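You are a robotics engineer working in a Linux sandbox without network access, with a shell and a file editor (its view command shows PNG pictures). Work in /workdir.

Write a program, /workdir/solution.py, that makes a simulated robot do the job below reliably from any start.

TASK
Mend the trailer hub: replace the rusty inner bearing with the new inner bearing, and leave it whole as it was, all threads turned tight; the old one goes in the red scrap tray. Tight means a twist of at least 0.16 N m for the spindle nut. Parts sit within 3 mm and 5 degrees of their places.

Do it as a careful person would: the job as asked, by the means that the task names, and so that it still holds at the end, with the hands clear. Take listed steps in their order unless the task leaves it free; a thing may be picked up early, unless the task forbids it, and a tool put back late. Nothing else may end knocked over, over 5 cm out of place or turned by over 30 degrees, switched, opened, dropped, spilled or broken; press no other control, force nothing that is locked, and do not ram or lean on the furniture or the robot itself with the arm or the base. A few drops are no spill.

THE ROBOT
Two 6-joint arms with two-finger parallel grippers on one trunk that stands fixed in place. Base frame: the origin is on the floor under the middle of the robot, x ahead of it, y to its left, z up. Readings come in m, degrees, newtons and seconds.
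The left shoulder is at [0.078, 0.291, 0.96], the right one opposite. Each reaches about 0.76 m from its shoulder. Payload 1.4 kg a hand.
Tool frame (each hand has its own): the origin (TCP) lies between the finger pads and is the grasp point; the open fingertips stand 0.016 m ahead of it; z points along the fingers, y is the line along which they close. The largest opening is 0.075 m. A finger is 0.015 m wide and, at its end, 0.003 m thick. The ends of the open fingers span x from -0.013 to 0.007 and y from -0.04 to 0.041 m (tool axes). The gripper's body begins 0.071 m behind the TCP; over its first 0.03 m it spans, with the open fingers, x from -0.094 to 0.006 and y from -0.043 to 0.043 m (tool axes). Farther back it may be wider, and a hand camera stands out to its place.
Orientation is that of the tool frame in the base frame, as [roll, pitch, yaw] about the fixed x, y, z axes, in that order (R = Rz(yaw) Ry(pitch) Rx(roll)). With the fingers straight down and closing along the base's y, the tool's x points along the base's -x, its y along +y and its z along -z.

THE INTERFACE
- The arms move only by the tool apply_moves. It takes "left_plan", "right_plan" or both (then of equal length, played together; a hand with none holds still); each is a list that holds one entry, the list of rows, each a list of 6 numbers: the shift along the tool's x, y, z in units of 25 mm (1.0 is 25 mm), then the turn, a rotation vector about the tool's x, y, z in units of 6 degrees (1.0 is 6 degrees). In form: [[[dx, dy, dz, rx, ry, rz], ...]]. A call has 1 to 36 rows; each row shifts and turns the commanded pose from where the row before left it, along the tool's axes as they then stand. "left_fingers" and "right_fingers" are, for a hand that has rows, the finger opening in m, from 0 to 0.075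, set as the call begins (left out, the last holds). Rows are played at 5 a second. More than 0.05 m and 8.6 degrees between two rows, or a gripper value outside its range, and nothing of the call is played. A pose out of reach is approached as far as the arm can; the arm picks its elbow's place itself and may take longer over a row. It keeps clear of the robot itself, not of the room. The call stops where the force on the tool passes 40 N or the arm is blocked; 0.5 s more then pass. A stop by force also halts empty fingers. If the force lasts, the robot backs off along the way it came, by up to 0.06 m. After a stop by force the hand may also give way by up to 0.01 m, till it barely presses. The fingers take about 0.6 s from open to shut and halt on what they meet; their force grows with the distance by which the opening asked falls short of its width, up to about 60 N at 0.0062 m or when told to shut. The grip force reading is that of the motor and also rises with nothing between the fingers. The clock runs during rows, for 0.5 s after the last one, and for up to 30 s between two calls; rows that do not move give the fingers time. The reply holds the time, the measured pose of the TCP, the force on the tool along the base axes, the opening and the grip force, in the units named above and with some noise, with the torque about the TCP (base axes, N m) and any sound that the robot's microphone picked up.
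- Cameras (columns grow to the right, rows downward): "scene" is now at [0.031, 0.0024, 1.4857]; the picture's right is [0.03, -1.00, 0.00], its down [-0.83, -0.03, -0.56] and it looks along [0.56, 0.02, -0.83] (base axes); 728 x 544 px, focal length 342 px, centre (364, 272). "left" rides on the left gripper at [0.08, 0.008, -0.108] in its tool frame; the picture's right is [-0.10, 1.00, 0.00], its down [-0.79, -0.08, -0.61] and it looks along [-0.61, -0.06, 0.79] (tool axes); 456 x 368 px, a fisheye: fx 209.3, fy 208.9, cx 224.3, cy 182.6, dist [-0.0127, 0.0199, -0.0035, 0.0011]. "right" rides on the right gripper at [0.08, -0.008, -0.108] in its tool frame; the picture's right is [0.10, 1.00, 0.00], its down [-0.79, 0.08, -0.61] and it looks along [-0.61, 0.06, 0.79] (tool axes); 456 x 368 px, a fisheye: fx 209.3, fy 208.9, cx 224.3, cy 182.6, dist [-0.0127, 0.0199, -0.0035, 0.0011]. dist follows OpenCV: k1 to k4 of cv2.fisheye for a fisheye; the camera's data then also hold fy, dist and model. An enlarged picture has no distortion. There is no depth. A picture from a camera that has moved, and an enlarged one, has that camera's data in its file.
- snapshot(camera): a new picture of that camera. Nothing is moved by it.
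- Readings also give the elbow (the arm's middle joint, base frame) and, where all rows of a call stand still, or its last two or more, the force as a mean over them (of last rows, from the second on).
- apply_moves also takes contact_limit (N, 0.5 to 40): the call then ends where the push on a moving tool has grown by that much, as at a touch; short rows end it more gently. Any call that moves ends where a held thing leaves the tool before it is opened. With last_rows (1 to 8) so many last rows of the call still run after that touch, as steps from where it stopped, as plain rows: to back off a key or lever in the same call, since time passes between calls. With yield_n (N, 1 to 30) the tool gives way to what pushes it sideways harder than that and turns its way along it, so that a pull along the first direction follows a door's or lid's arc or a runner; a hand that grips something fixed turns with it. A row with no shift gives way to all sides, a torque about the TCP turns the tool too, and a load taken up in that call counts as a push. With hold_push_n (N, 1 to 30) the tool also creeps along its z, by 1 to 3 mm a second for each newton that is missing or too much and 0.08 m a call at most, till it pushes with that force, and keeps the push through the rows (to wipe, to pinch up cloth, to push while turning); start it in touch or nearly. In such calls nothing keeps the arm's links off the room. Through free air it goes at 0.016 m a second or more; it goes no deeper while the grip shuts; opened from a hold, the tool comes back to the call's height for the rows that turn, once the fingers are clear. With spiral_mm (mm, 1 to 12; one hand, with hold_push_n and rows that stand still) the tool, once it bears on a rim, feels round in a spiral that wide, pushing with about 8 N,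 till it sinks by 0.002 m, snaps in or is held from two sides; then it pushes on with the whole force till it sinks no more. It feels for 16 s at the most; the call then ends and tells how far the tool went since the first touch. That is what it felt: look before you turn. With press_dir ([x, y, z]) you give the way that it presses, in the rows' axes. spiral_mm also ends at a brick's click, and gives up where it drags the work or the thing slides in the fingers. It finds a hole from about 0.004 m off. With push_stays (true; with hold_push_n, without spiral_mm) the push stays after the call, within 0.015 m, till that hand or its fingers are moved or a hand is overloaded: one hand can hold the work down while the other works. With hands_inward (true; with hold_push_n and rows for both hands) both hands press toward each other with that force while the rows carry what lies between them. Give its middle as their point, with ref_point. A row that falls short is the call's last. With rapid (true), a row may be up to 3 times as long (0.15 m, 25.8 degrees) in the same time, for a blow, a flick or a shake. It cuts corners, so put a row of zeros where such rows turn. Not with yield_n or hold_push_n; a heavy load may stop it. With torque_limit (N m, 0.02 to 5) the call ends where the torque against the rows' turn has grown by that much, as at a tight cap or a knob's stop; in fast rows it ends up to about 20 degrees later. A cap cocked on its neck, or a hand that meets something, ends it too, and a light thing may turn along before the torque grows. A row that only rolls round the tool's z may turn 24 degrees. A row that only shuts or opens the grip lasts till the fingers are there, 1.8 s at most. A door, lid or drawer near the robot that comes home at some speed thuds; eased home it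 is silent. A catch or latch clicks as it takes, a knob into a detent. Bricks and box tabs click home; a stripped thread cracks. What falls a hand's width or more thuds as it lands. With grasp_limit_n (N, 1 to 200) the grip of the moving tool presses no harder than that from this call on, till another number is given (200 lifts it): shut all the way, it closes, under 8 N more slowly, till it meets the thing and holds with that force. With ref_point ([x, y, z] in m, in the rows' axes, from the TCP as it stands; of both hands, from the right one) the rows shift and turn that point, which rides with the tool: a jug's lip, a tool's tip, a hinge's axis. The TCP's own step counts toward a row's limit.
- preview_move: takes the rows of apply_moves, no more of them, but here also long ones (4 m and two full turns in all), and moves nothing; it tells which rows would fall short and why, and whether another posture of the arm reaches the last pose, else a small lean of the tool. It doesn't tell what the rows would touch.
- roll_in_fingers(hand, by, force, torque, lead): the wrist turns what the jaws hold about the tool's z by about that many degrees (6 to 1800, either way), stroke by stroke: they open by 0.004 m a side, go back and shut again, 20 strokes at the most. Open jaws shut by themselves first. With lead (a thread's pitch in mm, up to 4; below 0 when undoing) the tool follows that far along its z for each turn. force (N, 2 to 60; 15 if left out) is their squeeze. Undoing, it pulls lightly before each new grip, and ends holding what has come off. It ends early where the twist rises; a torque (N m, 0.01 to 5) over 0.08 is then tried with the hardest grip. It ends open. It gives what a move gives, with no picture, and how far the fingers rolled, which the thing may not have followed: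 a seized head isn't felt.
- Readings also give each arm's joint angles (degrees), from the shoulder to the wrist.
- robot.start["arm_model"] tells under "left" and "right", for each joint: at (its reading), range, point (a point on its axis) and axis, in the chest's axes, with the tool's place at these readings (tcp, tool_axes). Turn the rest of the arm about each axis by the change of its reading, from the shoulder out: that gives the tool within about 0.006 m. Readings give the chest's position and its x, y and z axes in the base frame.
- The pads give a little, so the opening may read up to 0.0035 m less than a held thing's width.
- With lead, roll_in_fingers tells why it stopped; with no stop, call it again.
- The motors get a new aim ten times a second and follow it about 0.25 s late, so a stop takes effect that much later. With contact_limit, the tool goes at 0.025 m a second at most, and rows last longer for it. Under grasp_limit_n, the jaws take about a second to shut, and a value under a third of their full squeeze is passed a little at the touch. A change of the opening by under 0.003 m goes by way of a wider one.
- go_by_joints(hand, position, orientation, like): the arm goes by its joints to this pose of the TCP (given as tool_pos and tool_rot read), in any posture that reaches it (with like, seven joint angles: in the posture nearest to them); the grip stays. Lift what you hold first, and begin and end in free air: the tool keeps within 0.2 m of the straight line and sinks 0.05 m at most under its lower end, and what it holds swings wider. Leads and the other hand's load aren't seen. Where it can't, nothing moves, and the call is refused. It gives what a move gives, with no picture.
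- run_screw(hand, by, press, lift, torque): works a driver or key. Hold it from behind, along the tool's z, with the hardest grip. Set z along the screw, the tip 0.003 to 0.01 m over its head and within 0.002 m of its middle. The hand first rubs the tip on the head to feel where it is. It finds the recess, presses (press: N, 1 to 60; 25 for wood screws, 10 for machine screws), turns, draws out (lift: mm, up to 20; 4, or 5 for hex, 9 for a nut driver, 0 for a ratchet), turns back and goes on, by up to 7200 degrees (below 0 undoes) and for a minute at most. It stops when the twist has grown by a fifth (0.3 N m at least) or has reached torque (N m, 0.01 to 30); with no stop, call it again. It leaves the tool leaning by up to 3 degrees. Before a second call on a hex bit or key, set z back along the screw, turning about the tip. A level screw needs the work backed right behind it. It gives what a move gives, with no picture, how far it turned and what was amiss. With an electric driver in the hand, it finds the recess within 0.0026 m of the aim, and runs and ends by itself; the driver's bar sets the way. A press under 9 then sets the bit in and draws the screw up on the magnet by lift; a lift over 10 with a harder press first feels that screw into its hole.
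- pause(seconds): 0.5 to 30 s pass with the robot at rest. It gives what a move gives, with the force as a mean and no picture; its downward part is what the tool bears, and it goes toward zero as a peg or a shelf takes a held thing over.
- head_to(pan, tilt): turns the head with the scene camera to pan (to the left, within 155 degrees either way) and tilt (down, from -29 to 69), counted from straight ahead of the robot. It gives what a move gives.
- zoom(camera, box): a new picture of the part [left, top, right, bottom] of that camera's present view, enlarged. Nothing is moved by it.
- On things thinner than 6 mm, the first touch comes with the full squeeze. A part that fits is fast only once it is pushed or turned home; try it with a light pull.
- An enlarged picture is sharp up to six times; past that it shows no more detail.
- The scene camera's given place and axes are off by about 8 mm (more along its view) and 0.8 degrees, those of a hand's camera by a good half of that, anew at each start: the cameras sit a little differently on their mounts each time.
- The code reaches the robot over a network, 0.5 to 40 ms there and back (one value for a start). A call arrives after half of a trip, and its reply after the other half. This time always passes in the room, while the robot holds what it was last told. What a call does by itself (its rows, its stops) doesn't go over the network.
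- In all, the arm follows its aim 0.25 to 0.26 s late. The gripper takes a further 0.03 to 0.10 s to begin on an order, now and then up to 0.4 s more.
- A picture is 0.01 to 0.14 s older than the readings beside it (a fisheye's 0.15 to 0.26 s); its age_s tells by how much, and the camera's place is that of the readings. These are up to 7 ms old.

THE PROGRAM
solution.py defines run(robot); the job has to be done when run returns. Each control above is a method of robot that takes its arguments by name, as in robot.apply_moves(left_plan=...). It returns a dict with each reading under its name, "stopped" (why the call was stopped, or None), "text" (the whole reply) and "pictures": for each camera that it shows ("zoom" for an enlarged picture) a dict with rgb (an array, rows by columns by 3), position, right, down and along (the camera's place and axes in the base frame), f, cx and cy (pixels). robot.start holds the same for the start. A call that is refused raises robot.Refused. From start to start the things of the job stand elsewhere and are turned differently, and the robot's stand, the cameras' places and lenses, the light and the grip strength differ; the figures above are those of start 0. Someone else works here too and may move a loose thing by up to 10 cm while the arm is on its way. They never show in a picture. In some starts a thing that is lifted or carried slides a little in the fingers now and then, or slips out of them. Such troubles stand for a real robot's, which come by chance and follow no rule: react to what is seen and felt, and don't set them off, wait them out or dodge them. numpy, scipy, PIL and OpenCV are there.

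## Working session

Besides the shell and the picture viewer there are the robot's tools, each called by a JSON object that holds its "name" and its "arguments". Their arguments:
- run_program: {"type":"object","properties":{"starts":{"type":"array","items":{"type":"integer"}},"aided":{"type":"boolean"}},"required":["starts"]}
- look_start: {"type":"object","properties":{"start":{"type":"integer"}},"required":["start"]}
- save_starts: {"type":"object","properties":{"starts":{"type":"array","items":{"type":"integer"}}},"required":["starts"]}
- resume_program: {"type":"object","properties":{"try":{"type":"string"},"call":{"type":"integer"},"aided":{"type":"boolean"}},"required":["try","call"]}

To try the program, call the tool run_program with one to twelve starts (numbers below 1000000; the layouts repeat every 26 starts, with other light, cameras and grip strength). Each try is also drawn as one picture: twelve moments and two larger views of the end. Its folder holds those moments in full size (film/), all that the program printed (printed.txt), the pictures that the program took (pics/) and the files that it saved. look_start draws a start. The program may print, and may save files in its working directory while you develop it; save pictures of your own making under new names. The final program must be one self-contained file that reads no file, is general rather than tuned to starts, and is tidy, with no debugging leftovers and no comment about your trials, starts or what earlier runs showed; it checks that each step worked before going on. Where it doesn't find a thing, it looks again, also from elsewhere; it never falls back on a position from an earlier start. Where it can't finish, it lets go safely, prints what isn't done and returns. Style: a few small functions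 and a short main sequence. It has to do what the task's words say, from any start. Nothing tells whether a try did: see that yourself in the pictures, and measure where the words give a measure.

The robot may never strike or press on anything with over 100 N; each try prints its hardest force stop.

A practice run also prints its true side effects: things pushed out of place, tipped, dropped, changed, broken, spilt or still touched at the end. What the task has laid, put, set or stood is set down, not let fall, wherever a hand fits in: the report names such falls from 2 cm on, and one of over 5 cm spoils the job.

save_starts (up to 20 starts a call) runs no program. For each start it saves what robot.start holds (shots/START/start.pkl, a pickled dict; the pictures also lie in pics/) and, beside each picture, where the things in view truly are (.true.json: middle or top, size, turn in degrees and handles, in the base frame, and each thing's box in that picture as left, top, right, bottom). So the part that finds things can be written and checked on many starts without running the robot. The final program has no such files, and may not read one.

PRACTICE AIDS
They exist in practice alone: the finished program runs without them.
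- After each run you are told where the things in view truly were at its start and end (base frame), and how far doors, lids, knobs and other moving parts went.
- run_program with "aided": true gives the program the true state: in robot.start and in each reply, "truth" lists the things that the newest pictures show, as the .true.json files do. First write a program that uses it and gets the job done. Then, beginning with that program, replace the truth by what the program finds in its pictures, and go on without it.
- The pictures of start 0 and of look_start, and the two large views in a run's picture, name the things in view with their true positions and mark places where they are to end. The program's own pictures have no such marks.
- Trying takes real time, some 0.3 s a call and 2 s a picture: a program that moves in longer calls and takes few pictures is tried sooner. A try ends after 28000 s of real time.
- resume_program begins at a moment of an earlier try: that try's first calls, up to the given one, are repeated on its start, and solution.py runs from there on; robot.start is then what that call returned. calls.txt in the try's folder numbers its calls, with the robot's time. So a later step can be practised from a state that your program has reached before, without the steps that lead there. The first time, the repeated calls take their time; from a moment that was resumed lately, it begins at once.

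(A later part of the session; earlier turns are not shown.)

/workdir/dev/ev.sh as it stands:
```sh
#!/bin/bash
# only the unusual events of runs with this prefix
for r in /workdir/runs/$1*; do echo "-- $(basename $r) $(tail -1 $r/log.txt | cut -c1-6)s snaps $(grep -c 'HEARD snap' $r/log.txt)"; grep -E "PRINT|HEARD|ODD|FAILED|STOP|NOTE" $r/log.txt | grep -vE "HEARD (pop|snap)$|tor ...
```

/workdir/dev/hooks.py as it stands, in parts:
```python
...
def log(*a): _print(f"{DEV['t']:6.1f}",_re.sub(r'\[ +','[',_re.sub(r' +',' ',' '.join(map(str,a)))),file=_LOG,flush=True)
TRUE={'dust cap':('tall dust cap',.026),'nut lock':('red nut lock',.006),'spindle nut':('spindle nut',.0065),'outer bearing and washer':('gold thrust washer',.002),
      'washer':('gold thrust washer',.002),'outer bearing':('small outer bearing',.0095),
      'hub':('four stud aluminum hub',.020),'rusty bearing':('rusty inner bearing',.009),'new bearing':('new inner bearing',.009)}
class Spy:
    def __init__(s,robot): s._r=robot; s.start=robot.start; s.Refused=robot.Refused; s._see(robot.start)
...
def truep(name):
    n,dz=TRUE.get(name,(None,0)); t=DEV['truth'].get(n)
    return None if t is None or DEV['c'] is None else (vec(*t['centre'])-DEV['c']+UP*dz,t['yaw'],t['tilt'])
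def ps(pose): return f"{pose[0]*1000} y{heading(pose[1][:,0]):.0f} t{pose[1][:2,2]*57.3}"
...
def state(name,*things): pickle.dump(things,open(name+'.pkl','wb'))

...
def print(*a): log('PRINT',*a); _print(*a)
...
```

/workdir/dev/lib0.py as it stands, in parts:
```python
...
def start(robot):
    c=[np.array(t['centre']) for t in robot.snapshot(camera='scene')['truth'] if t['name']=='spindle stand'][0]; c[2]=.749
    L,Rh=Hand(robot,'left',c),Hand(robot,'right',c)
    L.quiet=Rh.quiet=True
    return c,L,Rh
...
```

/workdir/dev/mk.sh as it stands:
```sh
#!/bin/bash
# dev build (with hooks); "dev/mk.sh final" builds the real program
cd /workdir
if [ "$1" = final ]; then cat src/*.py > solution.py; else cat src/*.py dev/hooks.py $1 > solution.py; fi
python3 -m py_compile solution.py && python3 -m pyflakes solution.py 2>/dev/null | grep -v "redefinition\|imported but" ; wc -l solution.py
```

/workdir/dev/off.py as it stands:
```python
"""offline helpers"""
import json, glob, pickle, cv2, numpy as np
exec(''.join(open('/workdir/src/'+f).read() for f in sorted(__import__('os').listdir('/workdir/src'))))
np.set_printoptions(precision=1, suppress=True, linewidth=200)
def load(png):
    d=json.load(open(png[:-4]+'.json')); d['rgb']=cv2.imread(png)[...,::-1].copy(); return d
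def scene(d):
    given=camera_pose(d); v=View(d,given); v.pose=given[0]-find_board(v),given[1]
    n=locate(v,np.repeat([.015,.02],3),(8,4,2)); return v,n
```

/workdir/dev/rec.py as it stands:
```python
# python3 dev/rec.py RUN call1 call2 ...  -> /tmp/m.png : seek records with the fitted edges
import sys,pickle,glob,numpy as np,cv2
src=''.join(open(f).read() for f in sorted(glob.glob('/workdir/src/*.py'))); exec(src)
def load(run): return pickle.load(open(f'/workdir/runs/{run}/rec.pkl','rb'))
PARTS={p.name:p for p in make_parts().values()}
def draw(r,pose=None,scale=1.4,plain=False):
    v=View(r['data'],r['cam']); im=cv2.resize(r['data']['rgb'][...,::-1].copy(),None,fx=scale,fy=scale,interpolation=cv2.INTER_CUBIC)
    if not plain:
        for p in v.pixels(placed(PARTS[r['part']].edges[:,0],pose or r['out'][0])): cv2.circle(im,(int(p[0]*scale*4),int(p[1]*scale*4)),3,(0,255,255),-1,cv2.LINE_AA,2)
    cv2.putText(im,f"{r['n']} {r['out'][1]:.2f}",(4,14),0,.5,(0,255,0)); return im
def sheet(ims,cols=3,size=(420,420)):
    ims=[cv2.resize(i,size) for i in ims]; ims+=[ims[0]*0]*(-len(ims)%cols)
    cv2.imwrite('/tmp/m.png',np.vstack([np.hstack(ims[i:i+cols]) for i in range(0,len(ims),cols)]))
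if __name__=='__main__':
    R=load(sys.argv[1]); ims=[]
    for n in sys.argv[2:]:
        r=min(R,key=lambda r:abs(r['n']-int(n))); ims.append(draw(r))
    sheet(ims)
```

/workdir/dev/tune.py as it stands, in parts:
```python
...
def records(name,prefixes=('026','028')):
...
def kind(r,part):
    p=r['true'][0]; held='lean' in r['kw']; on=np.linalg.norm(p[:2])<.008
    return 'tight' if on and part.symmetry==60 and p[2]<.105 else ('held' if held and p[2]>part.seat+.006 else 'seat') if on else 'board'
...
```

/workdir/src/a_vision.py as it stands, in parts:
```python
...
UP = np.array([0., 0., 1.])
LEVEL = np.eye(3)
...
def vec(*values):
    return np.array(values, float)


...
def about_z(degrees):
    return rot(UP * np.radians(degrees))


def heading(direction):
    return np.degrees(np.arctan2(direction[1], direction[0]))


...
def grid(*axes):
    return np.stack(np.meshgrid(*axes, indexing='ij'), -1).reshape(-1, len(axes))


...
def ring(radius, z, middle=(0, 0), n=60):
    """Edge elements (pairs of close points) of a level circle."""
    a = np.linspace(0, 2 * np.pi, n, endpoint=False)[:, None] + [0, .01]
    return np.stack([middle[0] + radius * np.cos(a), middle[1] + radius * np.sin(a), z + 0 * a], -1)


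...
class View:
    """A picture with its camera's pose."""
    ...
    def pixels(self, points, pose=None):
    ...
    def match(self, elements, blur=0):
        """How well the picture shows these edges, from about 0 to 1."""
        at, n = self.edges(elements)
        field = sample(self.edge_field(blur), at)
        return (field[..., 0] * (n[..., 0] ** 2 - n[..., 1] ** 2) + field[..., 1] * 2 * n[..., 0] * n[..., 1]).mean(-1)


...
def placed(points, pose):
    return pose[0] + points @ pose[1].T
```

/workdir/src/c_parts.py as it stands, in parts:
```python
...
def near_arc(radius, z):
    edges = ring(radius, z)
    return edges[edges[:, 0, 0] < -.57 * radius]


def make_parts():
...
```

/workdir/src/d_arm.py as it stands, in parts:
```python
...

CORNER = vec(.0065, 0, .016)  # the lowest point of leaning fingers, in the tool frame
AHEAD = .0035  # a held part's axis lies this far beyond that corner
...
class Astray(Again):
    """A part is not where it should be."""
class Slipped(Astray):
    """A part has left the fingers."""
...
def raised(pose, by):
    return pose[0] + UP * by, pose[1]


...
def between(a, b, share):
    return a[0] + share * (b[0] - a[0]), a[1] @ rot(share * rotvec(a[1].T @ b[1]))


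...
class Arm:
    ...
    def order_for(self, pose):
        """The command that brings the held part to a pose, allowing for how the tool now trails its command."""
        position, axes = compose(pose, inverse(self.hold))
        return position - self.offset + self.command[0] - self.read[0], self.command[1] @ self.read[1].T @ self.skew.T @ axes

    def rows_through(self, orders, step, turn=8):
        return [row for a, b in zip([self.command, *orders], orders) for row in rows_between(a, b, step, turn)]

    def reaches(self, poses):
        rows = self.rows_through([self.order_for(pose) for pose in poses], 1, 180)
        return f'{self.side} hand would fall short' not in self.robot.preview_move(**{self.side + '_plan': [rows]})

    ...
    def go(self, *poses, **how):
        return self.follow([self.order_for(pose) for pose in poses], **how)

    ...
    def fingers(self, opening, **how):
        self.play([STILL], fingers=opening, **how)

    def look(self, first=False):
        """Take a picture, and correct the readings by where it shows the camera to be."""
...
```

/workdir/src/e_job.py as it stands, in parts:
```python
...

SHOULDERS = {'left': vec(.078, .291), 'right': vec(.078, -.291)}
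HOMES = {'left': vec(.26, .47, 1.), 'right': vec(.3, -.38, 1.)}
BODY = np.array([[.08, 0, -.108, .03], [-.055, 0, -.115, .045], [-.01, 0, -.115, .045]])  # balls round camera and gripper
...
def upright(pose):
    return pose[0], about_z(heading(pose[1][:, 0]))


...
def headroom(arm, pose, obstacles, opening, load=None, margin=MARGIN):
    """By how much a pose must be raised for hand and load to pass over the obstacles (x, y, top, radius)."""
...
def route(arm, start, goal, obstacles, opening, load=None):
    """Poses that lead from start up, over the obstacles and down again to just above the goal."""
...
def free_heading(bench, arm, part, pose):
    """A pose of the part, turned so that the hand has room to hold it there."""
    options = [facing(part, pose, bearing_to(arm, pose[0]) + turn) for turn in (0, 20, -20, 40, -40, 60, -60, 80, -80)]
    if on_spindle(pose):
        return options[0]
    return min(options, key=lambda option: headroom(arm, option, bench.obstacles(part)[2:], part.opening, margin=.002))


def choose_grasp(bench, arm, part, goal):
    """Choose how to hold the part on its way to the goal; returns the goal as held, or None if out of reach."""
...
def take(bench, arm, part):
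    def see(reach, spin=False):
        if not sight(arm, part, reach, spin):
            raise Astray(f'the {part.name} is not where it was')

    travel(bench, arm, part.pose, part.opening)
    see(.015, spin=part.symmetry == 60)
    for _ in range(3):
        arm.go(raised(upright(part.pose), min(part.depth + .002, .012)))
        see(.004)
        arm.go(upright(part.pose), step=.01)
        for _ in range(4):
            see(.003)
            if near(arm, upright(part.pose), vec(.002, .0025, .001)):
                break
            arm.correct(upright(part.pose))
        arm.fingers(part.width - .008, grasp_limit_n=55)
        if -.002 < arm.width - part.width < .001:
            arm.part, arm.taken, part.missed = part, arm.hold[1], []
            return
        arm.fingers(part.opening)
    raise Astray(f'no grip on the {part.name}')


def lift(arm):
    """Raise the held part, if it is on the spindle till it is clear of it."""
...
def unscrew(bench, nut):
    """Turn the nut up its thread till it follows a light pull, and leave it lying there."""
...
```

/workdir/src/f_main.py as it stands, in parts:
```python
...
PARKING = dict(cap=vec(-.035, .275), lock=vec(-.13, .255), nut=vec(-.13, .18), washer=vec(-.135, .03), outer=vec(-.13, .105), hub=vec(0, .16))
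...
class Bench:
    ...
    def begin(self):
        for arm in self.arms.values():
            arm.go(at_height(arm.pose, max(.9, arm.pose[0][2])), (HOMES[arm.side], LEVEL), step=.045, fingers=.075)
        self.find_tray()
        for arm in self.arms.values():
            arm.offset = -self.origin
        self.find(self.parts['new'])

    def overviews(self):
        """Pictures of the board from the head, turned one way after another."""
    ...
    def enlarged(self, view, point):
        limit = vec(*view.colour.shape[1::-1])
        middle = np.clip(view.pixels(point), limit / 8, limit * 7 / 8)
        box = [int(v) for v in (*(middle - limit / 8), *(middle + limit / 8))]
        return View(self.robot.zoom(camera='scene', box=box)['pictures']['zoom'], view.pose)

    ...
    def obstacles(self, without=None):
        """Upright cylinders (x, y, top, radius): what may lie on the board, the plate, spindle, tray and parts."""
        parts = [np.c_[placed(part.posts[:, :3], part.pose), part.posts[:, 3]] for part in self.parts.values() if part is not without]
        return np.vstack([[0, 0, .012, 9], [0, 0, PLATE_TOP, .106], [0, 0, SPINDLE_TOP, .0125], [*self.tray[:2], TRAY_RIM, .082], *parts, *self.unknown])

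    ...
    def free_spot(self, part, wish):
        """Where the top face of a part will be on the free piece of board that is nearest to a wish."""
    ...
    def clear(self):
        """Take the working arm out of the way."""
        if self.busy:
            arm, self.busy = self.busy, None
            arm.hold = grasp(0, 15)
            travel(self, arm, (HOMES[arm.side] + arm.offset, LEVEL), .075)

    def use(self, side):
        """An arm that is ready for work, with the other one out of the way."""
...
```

```bash
cd /workdir; dev/ev.sh 032 150 8; grep -A22 "CARRY washer" runs/032_start79/log.txt | sed 's/lag.*Tz//;s/| look.*//' | cut -c1-120 | tail -19
```

```text
-- 032_start63  746.4s snaps 2
 471.5 NOTE feel True hub [-0.7 0. 0.4] [0.2 3.6 0. ] w 0.0548
-- 032_start78  674.1s snaps 2
  24.5 NOTE feel True dust cap [2.4 0.1 3. ] [0.5 -1.7 -0.1] w 0.0537
 248.2 NOTE feel True washer [-1.5 -0.2 0.7] [-3.2 -1.1 1. ] w 0.0366
-- 032_start79  259.6s snaps 0
 247.8 PRINT no grip on the washer
 259.6 NOTE find washer [0. 0. 90.] y0  true (([0., 1., 90.]), -90.0, 0)
 259.6 PRINT Not finished: the washer is not to be found
-- 032_start80  692.6s snaps 2
 218.9  STOP stopped in row 12 (left hand): the held thing left the tool;
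 218.9 PRINT the spindle nut slipped from the fingers
 224.9 NOTE find spindle nut [-75.8 109.5 11.8] y-15  true (([-75. , 109. , 12.5]), -11.0, 0)
 442.9 NOTE feel True washer [-1.8 -0.1 2.8] [0.1 -2.4 -0. ] w 0.0365
 629.1  STOP stopped in row 10 (left hand): the held thing left the tool;
 629.1 PRINT the nut lock slipped from the fingers
 634.6 NOTE find nut lock [-101.5 195.6 9.8] y0  true (([-100., 195., 12.]), -57.0, 0)
-- 032_start81  323.3s snaps 0
 305.8  ODD apply_moves {'left hand out of reach, approached as far as the arm can': "row 13 (row 13: the arm can't take that pose from this posture; 
 305.8 PRINT Not finished: left arm: out of reach
-- 032_start82  661.6s snaps 2
-- 032_start83  322.2s snaps 0
 305.4  ODD apply_moves {'left hand out of reach, approached as far as the arm can': "row 9 (row 9: the arm can't take that pose from this posture; sh
 305.4 PRINT Not finished: left arm: out of reach
 306.8  look FAILED [0. 0. 0.] [0. 0. 0.]
 306.8  see rusty 0.73 [16.2 -156. 61.8] y29  | err [0.2 -1. 1.8] y-45 t1 | look FAILED [0. 0. 0.] [0. 0. 0.]
-- 032_start84  657.1s snaps 2
-- 032_start85  673.7s snaps 2
-- 032_start86  681.9s snaps 2
 457.5 NOTE feel True spindle nut [-0.2 -0. -0.4] [-0. 3.2 -0.1] w 0.0292
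 622.3 PRINT the nut lock is not where it was
 627.5 NOTE find nut lock [-124. 169.8 10.4] y0  true (([-122., 169., 12.]), -48.0, 0)
 231.8 #195 l 2r [0.5 -0. 96.2] y-23 t[0.1 0.1]  -0.01 w 0.0561 0.1 
 231.8  see washe 0.60 [-0. -0.1 89.9] y-23 t[-0.1 0.1] | err [1. -0.1 -0.1] y-90 t0 
 233.0 #198 l 2r [-0.9 0.2 88.2] y-23 t[-0.1 0. ]  0.0 w 0.0561 0.1 
 233.0  see washe 0.63 [0.7 -0.6 90.5] y-23 t[-0.3 0.2] | err [1.7 -0.6 0.5] y-90 t0 
 233.9 #201 l 1r [2.3 -1.1 90.1] y-23 t[-0.3 0.1]  -0.05 w 0.0561 0.0 
 233.9  see washe 0.64 [-0.2 -0.1 89.7] y-23 t[-0.2 0.1] | err [0.8 -0.1 -0.3] y-90 t0 
 235.0 #204 l 1r [1.7 -0.5 89.9] y-23 t[-0.3 0.1]  -0.01 w 0.0398 51.2 {'grasp_limit_n': 55}
 235.9 #205 l 1r [2. -0.3 90.2] y-23 t[-0.1 0.2]  -0.03 w 0.0557 0.0 
 236.8 #206 l 2r [-0.5 -0.1 93.1] y-23 t[-0. -0.2]  -0.02 w 0.0557 0.0 
 236.8  see washe 0.63 [0.3 -0.3 89.7] y-23 t[-0.2 0.1] | err [1.3 -0.3 -0.3] y-90 t0 
 238.0 #209 l 2r [-0.3 -0.7 91.8] y-23 t[-0. -0.2]  -0.02 w 0.0557 0.0 
 238.0  see washe 0.63 [0.3 -0.3 89.6] y-23 t[-0.2 0.1] | err [1.3 -0.3 -0.4] y-90 t0 
 238.9 #212 l 1r [-0.3 0.1 89.3] y-23 t[-0.1 0.3]  0.02 w 0.0557 0.1 
 238.9  see washe 0.65 [0.4 -0.3 90.1] y-23 t[-0.3 0.3] | err [1.4 -0.3 0.1] y-90 t0 
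 239.8 #215 l 1r [0.8 -1.1 91.5] y-23 t[-0.1 -0.1]  0.01 w 0.0557 0.1 
 239.8  see washe 0.63 [0.3 -0.2 89.8] y-23 t[-0.3 0.4] | err [1.3 -0.2 -0.2] y-90 t0 
 240.9 #218 l 1r [0.3 -0.5 89.4] y-23 t[-0.1 -0.1]  0.04 w 0.0398 52.9 {'grasp_limit_n': 55}
 241.8 #219 l 1r [0.2 -0.8 89.2] y-23 t[0.1 -0.2]  -0.04 w 0.0559 0.1 
 242.8 #220 l 2r [0.5 -0.1 92.9] y-23 t[-0.1 -0. ]  0.0 w 0.0559 0.1 
```

```bash
cd /workdir; for s in 81 83; do grep CARRY runs/032_start$s/log.txt | tail -4| sed 's/t\[[^]]*\]//g' | cut -c1-130; grep -B3 -A2 "ODD" runs/032_start$s/log.txt | cut -c1-330|sed 's/lag.*Tz//;s/| look.*//'; done; grep -B4 -A7 "PRINT" runs/032_start80/log.txt | sed 's/lag.*Tz//;s/| look.*//' | cut -c1-120
```

```text
 223.6 === CARRY washer [0. 0. 90.] y-15  -> [-135. 30. 4.] y-16  lean 17 previews 2 call 188
 244.3 === CARRY outer bearing [0. 0. 86.] y-15  -> [-130. 105. 19.] y-4  lean 17 previews 2 call 225
 264.4 === CARRY hub [0. 0. 76.] y0  -> [15. 160. 53.] y-0  lean 17 previews 2 call 262
 289.5 === CARRY rusty bearing [0. 0. 50.] y-15  -> [-105. -292. 22.] y11  lean 26 previews 8 call 304
 300.7 #319 l 5r [-0.8 -0.1 58.4] y-15 t[0.2 -0. ]  0.0 w 0.0439 59.0 
 302.4 #320 l 6r [-2.6 -0. 139.6] y-15 t[0.7 -0.1]  0.02 w 0.0439 59.3 
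 302.4  see rusty 0.67 [-2.6 -0.2 139.5] y-15 t[0.6 0.2] | err [0.4 -0.2 0.5] y-90 t1 
 305.8  ODD apply_moves {'left hand out of reach, approached as far as the arm can': "row 13 (row 13: the arm can't take that pose from this posture; short by 0.006 m and 0.0 degrees)"}
 305.8 #323 l 15r [-104.3 -287.7 51. ] y10 t[-0.2 -0. ]  -0.05 w 0.0439 59.7 
 305.8 PRINT Not finished: left arm: out of reach
 224.1 === CARRY washer [0. 0. 90.] y-15  -> [-135. 30. 4.] y-16  lean 17 previews 2 call 198
 244.1 === CARRY outer bearing [0. 0. 86.] y-15  -> [-130. 105. 19.] y-3  lean 17 previews 2 call 235
 263.7 === CARRY hub [0. 0. 76.] y0  -> [0. 160. 53.] y0  lean 17 previews 2 call 269
 287.9 === CARRY rusty bearing [0. 0. 50.] y-15  -> [28. -214.1 22. ] y45  lean 32 previews 12 call 314
 301.4 #336 l 5r [0.1 0. 61.7] y-15 t[-0.1 0.1]  0.0 w 0.0441 51.3 
 302.9 #337 l 5r [-0.8 1.6 139.4] y-15 t[0.6 -0.1]  0.0 w 0.0441 51.6 
 302.9  see rusty 0.72 [-1.1 -0.1 138.6] y-15 t[0.9 -0.3] | err [0.9 -0.1 -0.4] y-89 t1 
 305.4  ODD apply_moves {'left hand out of reach, approached as far as the arm can': "row 9 (row 9: the arm can't take that pose from this posture; short by 0.006 m and 1.0 degrees)"}
 305.4 #340 l 13r [18.4 -157.5 52.1] y28 t[0.3 0.4]  -0.06 w 0.0441 51.7 
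 305.4 PRINT Not finished: left arm: out of reach
 215.7 #181 l 2r [-1.1 0.3 133.6] y-26 t[0.3 -0.1]  0.02 w 0.029 58.4 
 215.7  see spind 0.69 [-0.9 1.1 132.7] y-26 t[0.7 -0.5] | err [0.1 0.1 1.2] y-26 t1 
 218.9  STOP stopped in row 12 (left hand): the held thing left the tool;
 218.9 #184 l 12r [-128.3 179.6 36.4] y0 t[-0.2 -0.1]  0.0 w 0.0221 0.1 
 218.9 PRINT the spindle nut slipped from the fingers
 219.9 #185 l 1r [-128.3 179.5 36.4] y0 t[-0.2 -0.1]  -0.02 w 0.0481 0.1 
 220.8 #186 l 2r [-127.8 179. 65.2] y0 t[-2.6 0.3]  0.04 w 0.0481 0.0 
 223.9 #187 l 13r [-183.2 349.7 254.4] y0 t[-0.1 -0. ]  -0.01 w 0.075 0.1 
 224.9  see spind 0.82 [-76. 109.5 12. ] y-15 t[-0. 0.3] | err [-1. 0.5 -0.5] y-11 t0 | 
 224.9  see spind 0.82 [-75.8 109.5 11.8] y-15 t[-0.1 0.6] | err [-0.8 0.5 -0.7] y-11 t0 | 
 224.9 NOTE find spindle nut [-75.8 109.5 11.8] y-15 t[0. 0.] true (array([-75. , 109. , 12.5]), -11.0, 0)
 224.9 === CARRY spindle nut [-75.8 109.5 11.8] y-15 t[0. 0.] -> [-130. 180. 13.] y-0 t[0. 0.] lean 17 previews 2 call 1
--
 626.6 #710 l 5r [-130.4 253.6 20.9] y20 t[0.1 -0. ]  0.0 w 0.0256 58.3 
 626.6  see nut l 0.78 [-130. 253.5 21.2] y20 t[0.9 -0.4] | err [1. -1.5 -0.8] y-46 t0 
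 629.1  STOP stopped in row 10 (left hand): the held thing left the tool;
 629.1 #713 l 14r [-54.6 106.4 73. ] y-6 t[0.2 0. ]  0.02 w 0.0193 0.0 
 629.1 PRINT the nut lock slipped from the fingers
 630.0 #714 l 1r [-54.8 106.5 72.8] y-6 t[0.2 0. ]  0.02 w 0.0454 0.0 
 630.7 #715 l 1r [-57. 106.9 81.2] y-6 t[-2.1 1. ]  -0.06 w 0.0454 0.1 
 633.6 #716 l 12r [-177.7 357.8 258. ] y0 t[-0.1 -0.1]  0.01 w 0.075 0.0 
 634.6  see nut l 0.41 [-138.5 -343.6 12.6] y-0 t[0.7 0.3] | err [-38.5 -538.6 0.6] y-57 t0 | 
 634.6  see nut l 0.95 [-101.5 195.6 9.8] y0 t[-0.7 0.3] | err [-1.5 0.6 -2.2] y-57 t0 | 
 634.6  see nut l 0.43 [-192.8 14.9 10.7] y-0 t[-0.1 -0.1] | err [-92.8 -180.1 -1.3] y-57 t0 | 
 634.6  see nut l 0.95 [-101.5 195.6 9.8] y0 t[-0.7 0.2] | err [-1.5 0.6 -2.2] y-57 t0 | 
```

```bash
cd /workdir; python3 - <<'E'
def sub(p,a,b):
    s=open(p).read(); assert s.count(a)==1,(p,a,s.count(a)); open(p,'w').write(s.replace(a,b))
sub('src/e_job.py','''    return min(options, key=lambda option: headroom(arm, option, bench.obstacles(part)[2:], part.opening, margin=.002))''',
'''    return min(options, key=lambda option: round(headroom(arm, option, bench.obstacles(part)[2:], part.opening, margin=.002), 3))''')
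sub('src/e_job.py','''        arm.fingers(part.opening)
    raise Astray(f'no grip on the {part.name}')''','''        arm.hold = raised(arm.hold, 0)[0] + arm.hold[1] @ UP * .0012 * np.sign(part.width - arm.width), arm.hold[1]
        arm.fingers(part.opening)
    raise Astray(f'no grip on the {part.name}')''')
sub('src/e_job.py','raised(arm.hold, 0)[0] +','arm.hold[0] +')
sub('src/e_job.py','''    for _ in range(3):
        arm.go(raised(upright(part.pose), min''','''    for _ in range(4):
        arm.go(raised(upright(part.pose), min''')
sub('src/d_arm.py','''        rows = self.rows_through([self.order_for(pose) for pose in poses], 1, 180)
''','''        """Whether the arm gets to these poses with some reach to spare."""
        orders = [self.order_for(pose) for pose in poses]
        spare = [about_z(heading(position[:2] - SHOULDERS[self.side])) @ vec(.01, 0, .005) for position, _ in orders]
        rows = self.rows_through([(position + more, axes) for (position, axes), more in zip(orders, spare)], 1, 180)
''')
sub('src/e_job.py',"SHOULDERS = {'left': vec(.078, .291), 'right': vec(.078, -.291)}\n",'')
sub('src/d_arm.py',"CORNER = ","SHOULDERS = {'left': vec(.078, .291), 'right': vec(.078, -.291)}\nCORNER = ")
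E
cat > dev/drop_tail.py <<'E'

import random
def inject(bench, arm, goal, dist):
    """emulate a slip after dist metres of the horizontal way"""
    poses = route(arm, arm.pose, goal, bench.obstacles(arm.part), arm.width, arm.part)
    way=[poses[0]]; start=poses[0][0][:2]
    for a,b in zip(poses,poses[1:]):
        da,db=(np.linalg.norm(p[0][:2]-start) for p in (a,b))
        if db>dist: way.append(between(a,b,(dist-da)/(db-da))); break
        way.append(b)
    arm.go(*way,step=.045)
    part=arm.part; w=arm.width; log('NOTE inject',part.name,ps(arm.pose))
    arm.part=None; arm.fingers(min(.075,w+.012)); arm.part=part
    arm.fingers(w-.008)
    arm.part=None; part.pose=arm.pose; raise Slipped('injected, but held again')
def mend(bench):
    parts = bench.parts
    bench.begin()
    rnd=random.Random(repr(bench.robot.start['left_joint angles'])+repr(bench.origin))
    for name in [*PARKING,'old']:
        part=parts[name]
        if name == 'nut': unscrew(bench, part)
        arm=bench.use('left')
        goal=choose_grasp(bench,arm,part,(bench.free_spot(part,PARKING.get(name,vec(-.1,-.2))),LEVEL))
        take(bench,arm,part); lift(arm)
        try: inject(bench,arm,goal,rnd.uniform(.012,.1))
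        except Slipped: pass
        arm.fingers(.075); bench.robot.pause(seconds=1); arm.look(); t0=truep(part.name); hand=arm.view
        part.pose=(t0[0],LEVEL); bench.clear()
        view=next(bench.overviews()); t=truep(part.name)
        log('DROP',name,t0[0]*1000,t0[2],'->',t[0]*1000,t[2])
        part.pose=(vec(*t[0][:2],t[0][2]+.01),LEVEL)
        if abs(t[0][2])<.2:
            z=bench.enlarged(view,t[0]); state('drop_'+name,z.data,z.pose,DEV['truth'][TRUE[part.name][0]],DEV['c'])
        if np.linalg.norm(t[0][:2])<.075 and t[0][2]>.05 and name not in('lock','nut','washer'): return
E
dev/mk.sh dev/drop_tail.py
```

```text
1191 solution.py
```

{"name": "run_program", "arguments": {"starts": [2,4,7,8,9,10,11,12], "aided": true}}

```text
start 2: the program ran to its end; ended at 283 s after 252 calls; force stops 0; side effects: none; picture: runs/033_start2/film.png
truly, at the start (base frame, m): new inner bearing middle [0.512, -0.042, 0.758], turned -12.0 degrees; four stud aluminum hub middle [0.44, 0.115, 0.805], turned -90.0 degrees; tall dust cap middle [0.44, 0.115, 0.843], turned -90.0 degrees; scrap top [0.335, -0.175, 0.753], turned -90.0 degrees; red scrap tray middle [0.335, -0.175, 0.761], turned -90.0 degrees; spindle stand middle [0.44, 0.115, 0.805], turned -90.0 degrees; hub job board middle [0.405, 0.115, 0.748], turned -90.0 degrees
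truly, at the end (base frame, m): new inner bearing middle [0.512, -0.042, 0.758], turned -12.0 degrees; four stud aluminum hub middle [0.439, 0.115, 0.805], turned -90.0 degrees; small outer bearing middle [0.407, 0.153, 0.819], turned 167.0 degrees; gold thrust washer middle [0.391, 0.124, 0.809], turned -105.0 degrees; spindle nut middle [0.453, 0.17, 0.813], turned -131.0 degrees; red nut lock middle [0.47, 0.252, 0.755], turned -73.0 degrees; tall dust cap middle [0.577, 0.937, 0.768], turned 95.0 degrees; rusty inner bearing middle [0.439, 0.115, 0.79], turned -90.0 degrees; scrap top [0.335, -0.175, 0.753], turned -90.0 degrees; red scrap tray middle [0.335, -0.175, 0.761], turned -90.0 degrees

start 4: the program crashed; ended at 278 s after 238 calls; force stops 0; side effects: none; picture: runs/033_start4/film.png
truly, at the start (base frame, m): new inner bearing middle [0.552, -0.045, 0.758], turned -136.0 degrees; four stud aluminum hub middle [0.49, 0.115, 0.805], turned -90.0 degrees; tall dust cap middle [0.49, 0.115, 0.843], turned -90.0 degrees; scrap top [0.405, -0.112, 0.753], turned 132.0 degrees; red scrap tray middle [0.405, -0.112, 0.761], turned 132.0 degrees; hub job board middle [0.455, 0.115, 0.748], turned -90.0 degrees; spindle stand middle [0.49, 0.115, 0.805], turned -90.0 degrees
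truly, at the end (base frame, m): new inner bearing middle [0.552, -0.045, 0.758], turned -136.0 degrees; four stud aluminum hub middle [0.489, 0.115, 0.805], turned -90.0 degrees; small outer bearing middle [0.387, 0.208, 0.758], turned -118.0 degrees; gold thrust washer middle [0.433, 0.126, 0.809], turned -122.0 degrees; spindle nut middle [0.469, 0.17, 0.813], turned -16.0 degrees; red nut lock middle [0.419, 0.289, 0.755], turned -52.0 degrees; tall dust cap middle [0.473, 0.272, 0.776], turned 91.0 degrees; scrap top [0.405, -0.112, 0.753], turned 132.0 degrees; red scrap tray middle [0.405, -0.112, 0.761], turned 132.0 degrees
Traceback (most recent call last):
  File "solution.py", line 1155, in run
    try: _run(Spy(robot))
         ~~~~^^^^^^^^^^^^
  File "solution.py", line 1066, in run
    mend(bench)
    ~~~~^^^^^^^
  File "solution.py", line 1180, in mend
    goal=choose_grasp(bench,arm,part,(bench.free_spot(part,PARKING.get(name,vec(-.1,-.2))),LEVEL))
                                      ~~~~~~~~~~~~~~~^^^^^^^^^^^^^^^^^^^^^^^^^^^^^^^^^^^^^
  File "solution.py", line 961, in free_spot
    return vec(*spots[free][np.linalg.norm(spots[free] - wish, axis=1).argmin()], part.height)
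                            ~~~~~~~~~~~~~~~~~~~~~~~~~~~~~~~~~~~~~~~~~~~~~~~~~^^
ValueError: attempt to get argmin of an empty sequence

start 7: the program ran to its end; ended at 327 s after 299 calls; force stops 0; side effects: hb worn was dropped, not set down; picture: runs/033_start7/film.png
truly, at the start (base frame, m): new inner bearing middle [0.607, 0.044, 0.758], turned 90.0 degrees; four stud aluminum hub middle [0.54, 0.165, 0.805], turned -90.0 degrees; tall dust cap middle [0.54, 0.165, 0.843], turned -90.0 degrees; scrap top [0.435, -0.125, 0.753], turned -90.0 degrees; red scrap tray middle [0.435, -0.125, 0.761], turned -90.0 degrees; hub job board middle [0.505, 0.165, 0.748], turned -90.0 degrees; spindle stand middle [0.54, 0.165, 0.805], turned -90.0 degrees
truly, at the end (base frame, m): green grease seal middle [0.54, 0.166, 0.775], turned -91.0 degrees; new inner bearing middle [0.607, 0.044, 0.758], turned 90.0 degrees; four stud aluminum hub middle [0.498, 0.263, 0.795], turned -100.0 degrees; small outer bearing middle [0.451, 0.105, 0.768], turned 134.0 degrees; gold thrust washer middle [0.442, 0.185, 0.751], turned -91.0 degrees; spindle nut middle [0.474, 0.278, 0.756], turned -27.0 degrees; red nut lock middle [0.595, 0.272, 0.755], turned -19.0 degrees; tall dust cap middle [0.522, 0.358, 0.776], turned 99.0 degrees; rusty inner bearing middle [0.512, 0.123, 0.772], turned -96.0 degrees; scrap top [0.435, -0.125, 0.753], turned -90.0 degrees; red scrap tray middle [0.435, -0.125, 0.761], turned -90.0 degrees
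truly, parts that move: window handle turns from 0 (shut) to 90 (open) degrees: 0 at the start, 0 to 0 on the way, 0 at the end

start 8: the program ran to its end; ended at 331 s after 300 calls; force stops 0; side effects: hb worn was dropped, not set down; picture: runs/033_start8/film.png
truly, at the start (base frame, m): new inner bearing middle [0.501, 0.012, 0.758], turned 78.0 degrees; four stud aluminum hub middle [0.49, 0.165, 0.805], turned -90.0 degrees; tall dust cap middle [0.49, 0.165, 0.843], turned -90.0 degrees; scrap top [0.376, -0.013, 0.753], turned -165.0 degrees; red scrap tray middle [0.376, -0.013, 0.761], turned -165.0 degrees; hub job board middle [0.455, 0.165, 0.748], turned -90.0 degrees; spindle stand middle [0.49, 0.165, 0.805], turned -90.0 degrees
truly, at the end (base frame, m): green grease seal middle [0.489, 0.165, 0.775], turned -89.0 degrees; new inner bearing middle [0.501, 0.012, 0.758], turned 78.0 degrees; four stud aluminum hub middle [0.499, 0.279, 0.782], turned -66.0 degrees; small outer bearing middle [0.391, 0.236, 0.769], turned 66.0 degrees; gold thrust washer middle [0.394, 0.19, 0.751], turned -89.0 degrees; spindle nut middle [0.393, 0.276, 0.755], turned 9.0 degrees; red nut lock middle [0.578, 0.244, 0.755], turned -74.0 degrees; tall dust cap middle [0.647, 0.255, 0.768], turned 160.0 degrees; rusty inner bearing middle [0.475, 0.093, 0.772], turned -99.0 degrees; scrap top [0.376, -0.013, 0.753], turned -165.0 degrees; hub job board middle [0.455, 0.165, 0.748], turned -90.0 degrees

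start 9: the program ran to its end; ended at 344 s after 316 calls; force stops 0; side effects: hb cap on the floor; hb worn was dropped, not set down; picture: runs/033_start9/film.png
truly, at the start (base frame, m): new inner bearing middle [0.552, -0.034, 0.758], turned 123.0 degrees; four stud aluminum hub middle [0.49, 0.115, 0.805], turned -90.0 degrees; tall dust cap middle [0.49, 0.115, 0.843], turned -90.0 degrees; scrap top [0.385, -0.175, 0.753], turned -90.0 degrees; red scrap tray middle [0.385, -0.175, 0.761], turned -90.0 degrees; hub job board middle [0.455, 0.115, 0.748], turned -90.0 degrees; spindle stand middle [0.49, 0.115, 0.805], turned -90.0 degrees
truly, at the end (base frame, m): green grease seal middle [0.49, 0.116, 0.775], turned -92.0 degrees; new inner bearing middle [0.552, -0.034, 0.758], turned 123.0 degrees; four stud aluminum hub middle [0.513, 0.221, 0.782], turned -91.0 degrees; small outer bearing middle [0.307, 0.17, 0.758], turned -46.0 degrees; gold thrust washer middle [0.412, 0.298, 0.751], turned -65.0 degrees; spindle nut middle [0.435, 0.208, 0.764], turned 174.0 degrees; red nut lock middle [0.448, 0.285, 0.755], turned -82.0 degrees; rusty inner bearing middle [0.442, -0.013, 0.758], turned 99.0 degrees; scrap top [0.385, -0.175, 0.753], turned -90.0 degrees; red scrap tray middle [0.385, -0.175, 0.761], turned -90.0 degrees

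start 10: the program ran to its end; ended at 286 s after 249 calls; force stops 0; side effects: none; picture: runs/033_start10/film.png
truly, at the start (base frame, m): new inner bearing middle [0.487, -0.089, 0.758], turned -177.0 degrees; four stud aluminum hub middle [0.49, 0.165, 0.805], turned -90.0 degrees; tall dust cap middle [0.49, 0.165, 0.843], turned -90.0 degrees; scrap top [0.385, -0.125, 0.753], turned -90.0 degrees; red scrap tray middle [0.385, -0.125, 0.761], turned -90.0 degrees; hub job board middle [0.455, 0.165, 0.748], turned -90.0 degrees; spindle stand middle [0.49, 0.165, 0.805], turned -90.0 degrees
truly, at the end (base frame, m): new inner bearing middle [0.487, -0.089, 0.758], turned -177.0 degrees; four stud aluminum hub middle [0.489, 0.166, 0.805], turned -90.0 degrees; small outer bearing middle [0.46, 0.185, 0.842], turned -83.0 degrees; gold thrust washer middle [0.436, 0.178, 0.809], turned -87.0 degrees; spindle nut middle [0.586, 0.315, 0.755], turned 98.0 degrees; red nut lock middle [0.491, 0.276, 0.81], turned 174.0 degrees; tall dust cap middle [0.49, 0.269, 0.776], turned 2.0 degrees; scrap top [0.385, -0.125, 0.753], turned -90.0 degrees; red scrap tray middle [0.385, -0.125, 0.761], turned -90.0 degrees

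start 11: the program ran to its end; ended at 294 s after 280 calls; force stops 0; side effects: none; picture: runs/033_start11/film.png
truly, at the start (base frame, m): new inner bearing middle [0.579, -0.043, 0.758], turned -5.0 degrees; four stud aluminum hub middle [0.54, 0.165, 0.805], turned -90.0 degrees; tall dust cap middle [0.54, 0.165, 0.843], turned -90.0 degrees; scrap top [0.435, -0.125, 0.753], turned -90.0 degrees; red scrap tray middle [0.435, -0.125, 0.761], turned -90.0 degrees
truly, at the end (base frame, m): new inner bearing middle [0.579, -0.043, 0.758], turned -5.0 degrees; four stud aluminum hub middle [0.539, 0.166, 0.805], turned -90.0 degrees; small outer bearing middle [0.407, 0.273, 0.758], turned -96.0 degrees; gold thrust washer middle [0.488, 0.176, 0.809], turned -113.0 degrees; spindle nut middle [0.54, 0.21, 0.813], turned 61.0 degrees; red nut lock middle [0.561, 0.307, 0.755], turned 134.0 degrees; tall dust cap middle [0.519, 0.316, 0.776], turned 99.0 degrees; scrap top [0.435, -0.125, 0.753], turned -90.0 degrees; red scrap tray middle [0.435, -0.125, 0.761], turned -90.0 degrees
truly, parts that move: window handle turns from 0 (shut) to 90 (open) degrees: 0 at the start, 0 to 0 on the way, 0 at the end
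Not finished: the hub is not where it was

start 12: the program ran to its end; ended at 33 s after 45 calls; force stops 0; side effects: none; picture: runs/033_start12/film.png
truly, at the start (base frame, m): new inner bearing middle [0.511, 0.049, 0.758], turned -101.0 degrees; four stud aluminum hub middle [0.54, 0.165, 0.805], turned -90.0 degrees; tall dust cap middle [0.54, 0.165, 0.843], turned -90.0 degrees; scrap top [0.435, -0.125, 0.753], turned -90.0 degrees; red scrap tray middle [0.435, -0.125, 0.761], turned -90.0 degrees; hub job board middle [0.505, 0.165, 0.748], turned -90.0 degrees; spindle stand middle [0.54, 0.165, 0.805], turned -90.0 degrees
truly, at the end (base frame, m): new inner bearing middle [0.511, 0.049, 0.758], turned -101.0 degrees; four stud aluminum hub middle [0.539, 0.165, 0.805], turned -90.0 degrees; tall dust cap middle [0.539, 0.165, 0.844], turned -91.0 degrees; scrap top [0.435, -0.125, 0.753], turned -90.0 degrees; red scrap tray middle [0.435, -0.125, 0.761], turned -90.0 degrees
```

```bash
cd /workdir; for r in runs/033*; do echo "$(basename $r): $(awk '/NOTE inject/{s=$0; sub(/.*inject [a-z ]*/,"",s); sub(/ y.*/,"",s); gsub(/\.[0-9]*/,"",s)} /DROP/{d=$0; sub(/.*DROP /,"",d); n=d; sub(/ .*/,"",n); sub(/.*-> /,"",d); gsub(/\.[0-9]*/,"",d); printf "%s %s>%s; ",n,s,d}' $r/log.txt)"; done
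```

```text
033_start10: cap [-8 72 174]>[2 104 54] 90; lock [-17 34 134]>[-3 72 69] 168; nut [-20 29 135]>[96 150 12] 0; washer [-54 11 125]>[-54 13 62] 0; outer [-24 21 140]>[-30 20 102] 25; 
033_start11: cap [-10 64 170]>[-21 151 53] 180; lock [-13 25 133]>[21 142 12] 180; nut [-15 18 134]>[-1 45 70] 0; washer [-26 6 126]>[-53 11 62] 180; outer [-64 49 121]>[-133 108 18] 0; 
033_start12: cap [-2 13 177]>[-1 0 121] 0; 
033_start2: cap [-2 15 179]>[137 822 45] 90; lock [-25 51 133]>[30 137 12] 0; nut [-26 35 134]>[12 55 70] 180; washer [-30 6 126]>[-31 7 76] 55; outer [-16 11 140]>[-33 38 79] 173; 
033_start4: cap [-7 56 177]>[-17 157 53] 180; lock [-32 65 121]>[-71 174 12] 0; nut [-16 22 134]>[-21 55 70] 180; washer [-24 7 126]>[-56 16 62] 180; outer [-54 43 131]>[-103 93 18] 180; 
033_start7: cap [-12 81 151]>[-25 160 53] 180; lock [-7 12 134]>[55 107 12] 0; nut [-51 74 109]>[-50 73 26] 0; washer [-99 19 84]>[-98 20 4] 0; outer [-14 10 141]>[-89 -60 28] 72; hub [-36 63 173]>[-42 98 66] 1; old [-27 -41 141]>[-28 -42 32] 0; 
033_start8: cap [-7 49 180]>[157 90 45] 90; lock [-11 24 135]>[2 59 78] 90; nut [-44 59 120]>[-96 108 12] 0; washer [-94 21 88 ]>[-96 25 4] 0; outer [-36 21 141]>[-99 71 29] 72; hub [-2 84 175]>[9 114 53] 0; old [-15 -74 141]>[-15 -72 32] 0; 
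033_start9: cap [-4 29 180 ]>[-549 169 -695] 90; lock [-42 84 98]>[-42 170 12] 0; nut [-56 76 111]>[-57 75 26] 0; washer [-25 5 126 ]>[-29 5 77] 60; outer [-47 38 137]>[-183 55 18] 0; hub [28 95 179]>[23 106 53] 0; old [-47 -80 111]>[-48 -128 18] 180; 
```

```bash
cd /workdir; cat > dev/drops.py <<'E'
import sys; _a=sys.argv; sys.argv=['x']
exec(open('/workdir/dev/rec.py').read().split("if __name__")[0]); sys.argv=_a
def drops(prefix='033'):
    for f in sorted(glob.glob(f'/workdir/runs/{prefix}*/drop_*.pkl')):
        data,cam,t,c=pickle.load(open(f,'rb')); yield f.split('/')[-2][9:]+f.split('drop_')[1][:-4],View(data,cam),vec(*t['centre'])-c,t
if __name__=='__main__':
    ims=[]
    for n,v,p,t in sorted(drops(),key=lambda d:d[0].lstrip('0123456789')):
        if t['tilt']<10 and p[2]<.03: continue
        x,y=v.pixels(p).astype(int); im=cv2.copyMakeBorder(v.data['rgb'][...,::-1],80,80,80,80,0)[y:y+160,x:x+160].copy()
        cv2.putText(im,f"{n} {t['tilt']}",(2,12),0,.45,(0,255,0)); ims.append(im)
    print(t); sheet(ims,7,(180,180))
E
python3 dev/drops.py
```

```text
{'name': 'gold thrust washer', 'centre': [0.461, 0.12, 0.824], 'size': [0.038, 0.038, 0.004], 'yaw': -96.0, 'tilt': 60, 'foot_top_z': [0.805, 0.843]}
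```

View /tmp/m.png

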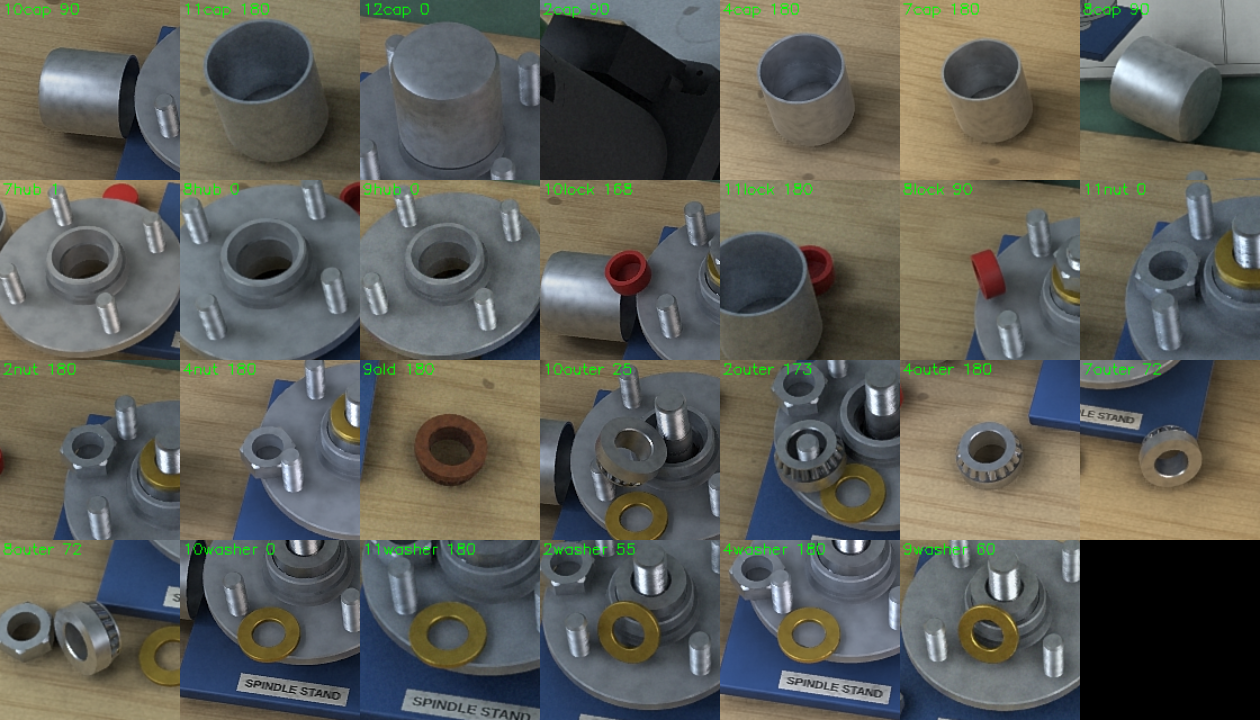

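```bash
cd /workdir
grep "see hub" runs/033_start11/log.txt | cut -c1-120; cat > /tmp/a.py <<'E'
exec(open('/workdir/dev/tune.py').read())
np.set_printoptions(precision=2,suppress=True,linewidth=200)
if os.path.exists('/tmp/recs_hub.pkl'): os.remove('/tmp/recs_hub.pkl')
R=records('hub',('032',)); print(len(R))
hub=make_parts()['hub']
studs=.036*grid([-1,1],[-1,1])
E=dict(bore=ring(.0215,0),rim=ring(.0245,0),rim2=ring(.025,0),flange=ring(.066,-.019),flangen=near_arc(.066,-.019),foot=near_arc(.0275,-.019),sh=near_arc(.0275,-.009),sh2=near_arc(.0255,-.002),studs=np.vstack([ring(.0045,.013,a,12) for a in studs]))
S=collections.defaultdict(list)
for r in R:
    v=View(r['data'],r['cam']); pose=r['out'][0]
    S[kind(r,hub)].append([r['out'][1]]+[v.match(placed(e,pose)) for e in E.values()])
print('all',list(E))
for k in S: print(k,len(S[k]),np.mean(S[k],0),np.min(S[k],0))
R2=[R[0],R[3],R[5],R[8],R[10],R[12]]
exec(open('/workdir/dev/rec.py').read().split("src=''")[1].split('\n',1)[1].split("if __name__")[0])
sheet([draw(r) for r in R2])
E
python3 /tmp/a.py
```

```text
 285.9  see hub 0.55 [-1.5 0.6 77. ] y0 t[-0.3 0. ] | err [-0.5 0.6 1. ] y-90 t0 | look [0.1 0.7 -0. ] [-0.3 0.1 -0.1]
 287.0  see hub 0.52 [-1.3 0.5 76.9] y0 t[-0.3 -0. ] | err [-0.3 0.5 0.9] y-90 t0 | look [0.7 1.3 -0.2] [-0.1 0. 0.1]
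 288.3  see hub 0.29 [-3.3 0.1 79.5] y0 t[-0.2 0.6] | err [-3.3 -0.9 2.5] y-90 t4 | look [0.2 -1. 0.9] [0. -0.1 -0.2]
75
all ['bore', 'rim', 'rim2', 'flange', 'flangen', 'foot', 'sh', 'sh2', 'studs']
seat 25 [0.55 0.6  0.41 0.48 0.6  0.89 0.21 0.36 0.17 0.43] [ 0.48  0.53  0.34  0.41  0.51  0.84  0.09  0.11 -0.    0.17]
board 32 [0.61 0.72 0.56 0.64 0.73 0.93 0.26 0.39 0.13 0.32] [ 0.52  0.58  0.44  0.56  0.64  0.91  0.15  0.12 -0.03  0.09]
held 18 [0.52 0.64 0.57 0.68 0.65 0.93 0.14 0.33 0.14 0.21] [0.48 0.56 0.53 0.61 0.58 0.91 0.08 0.24 0.02 0.17]
```

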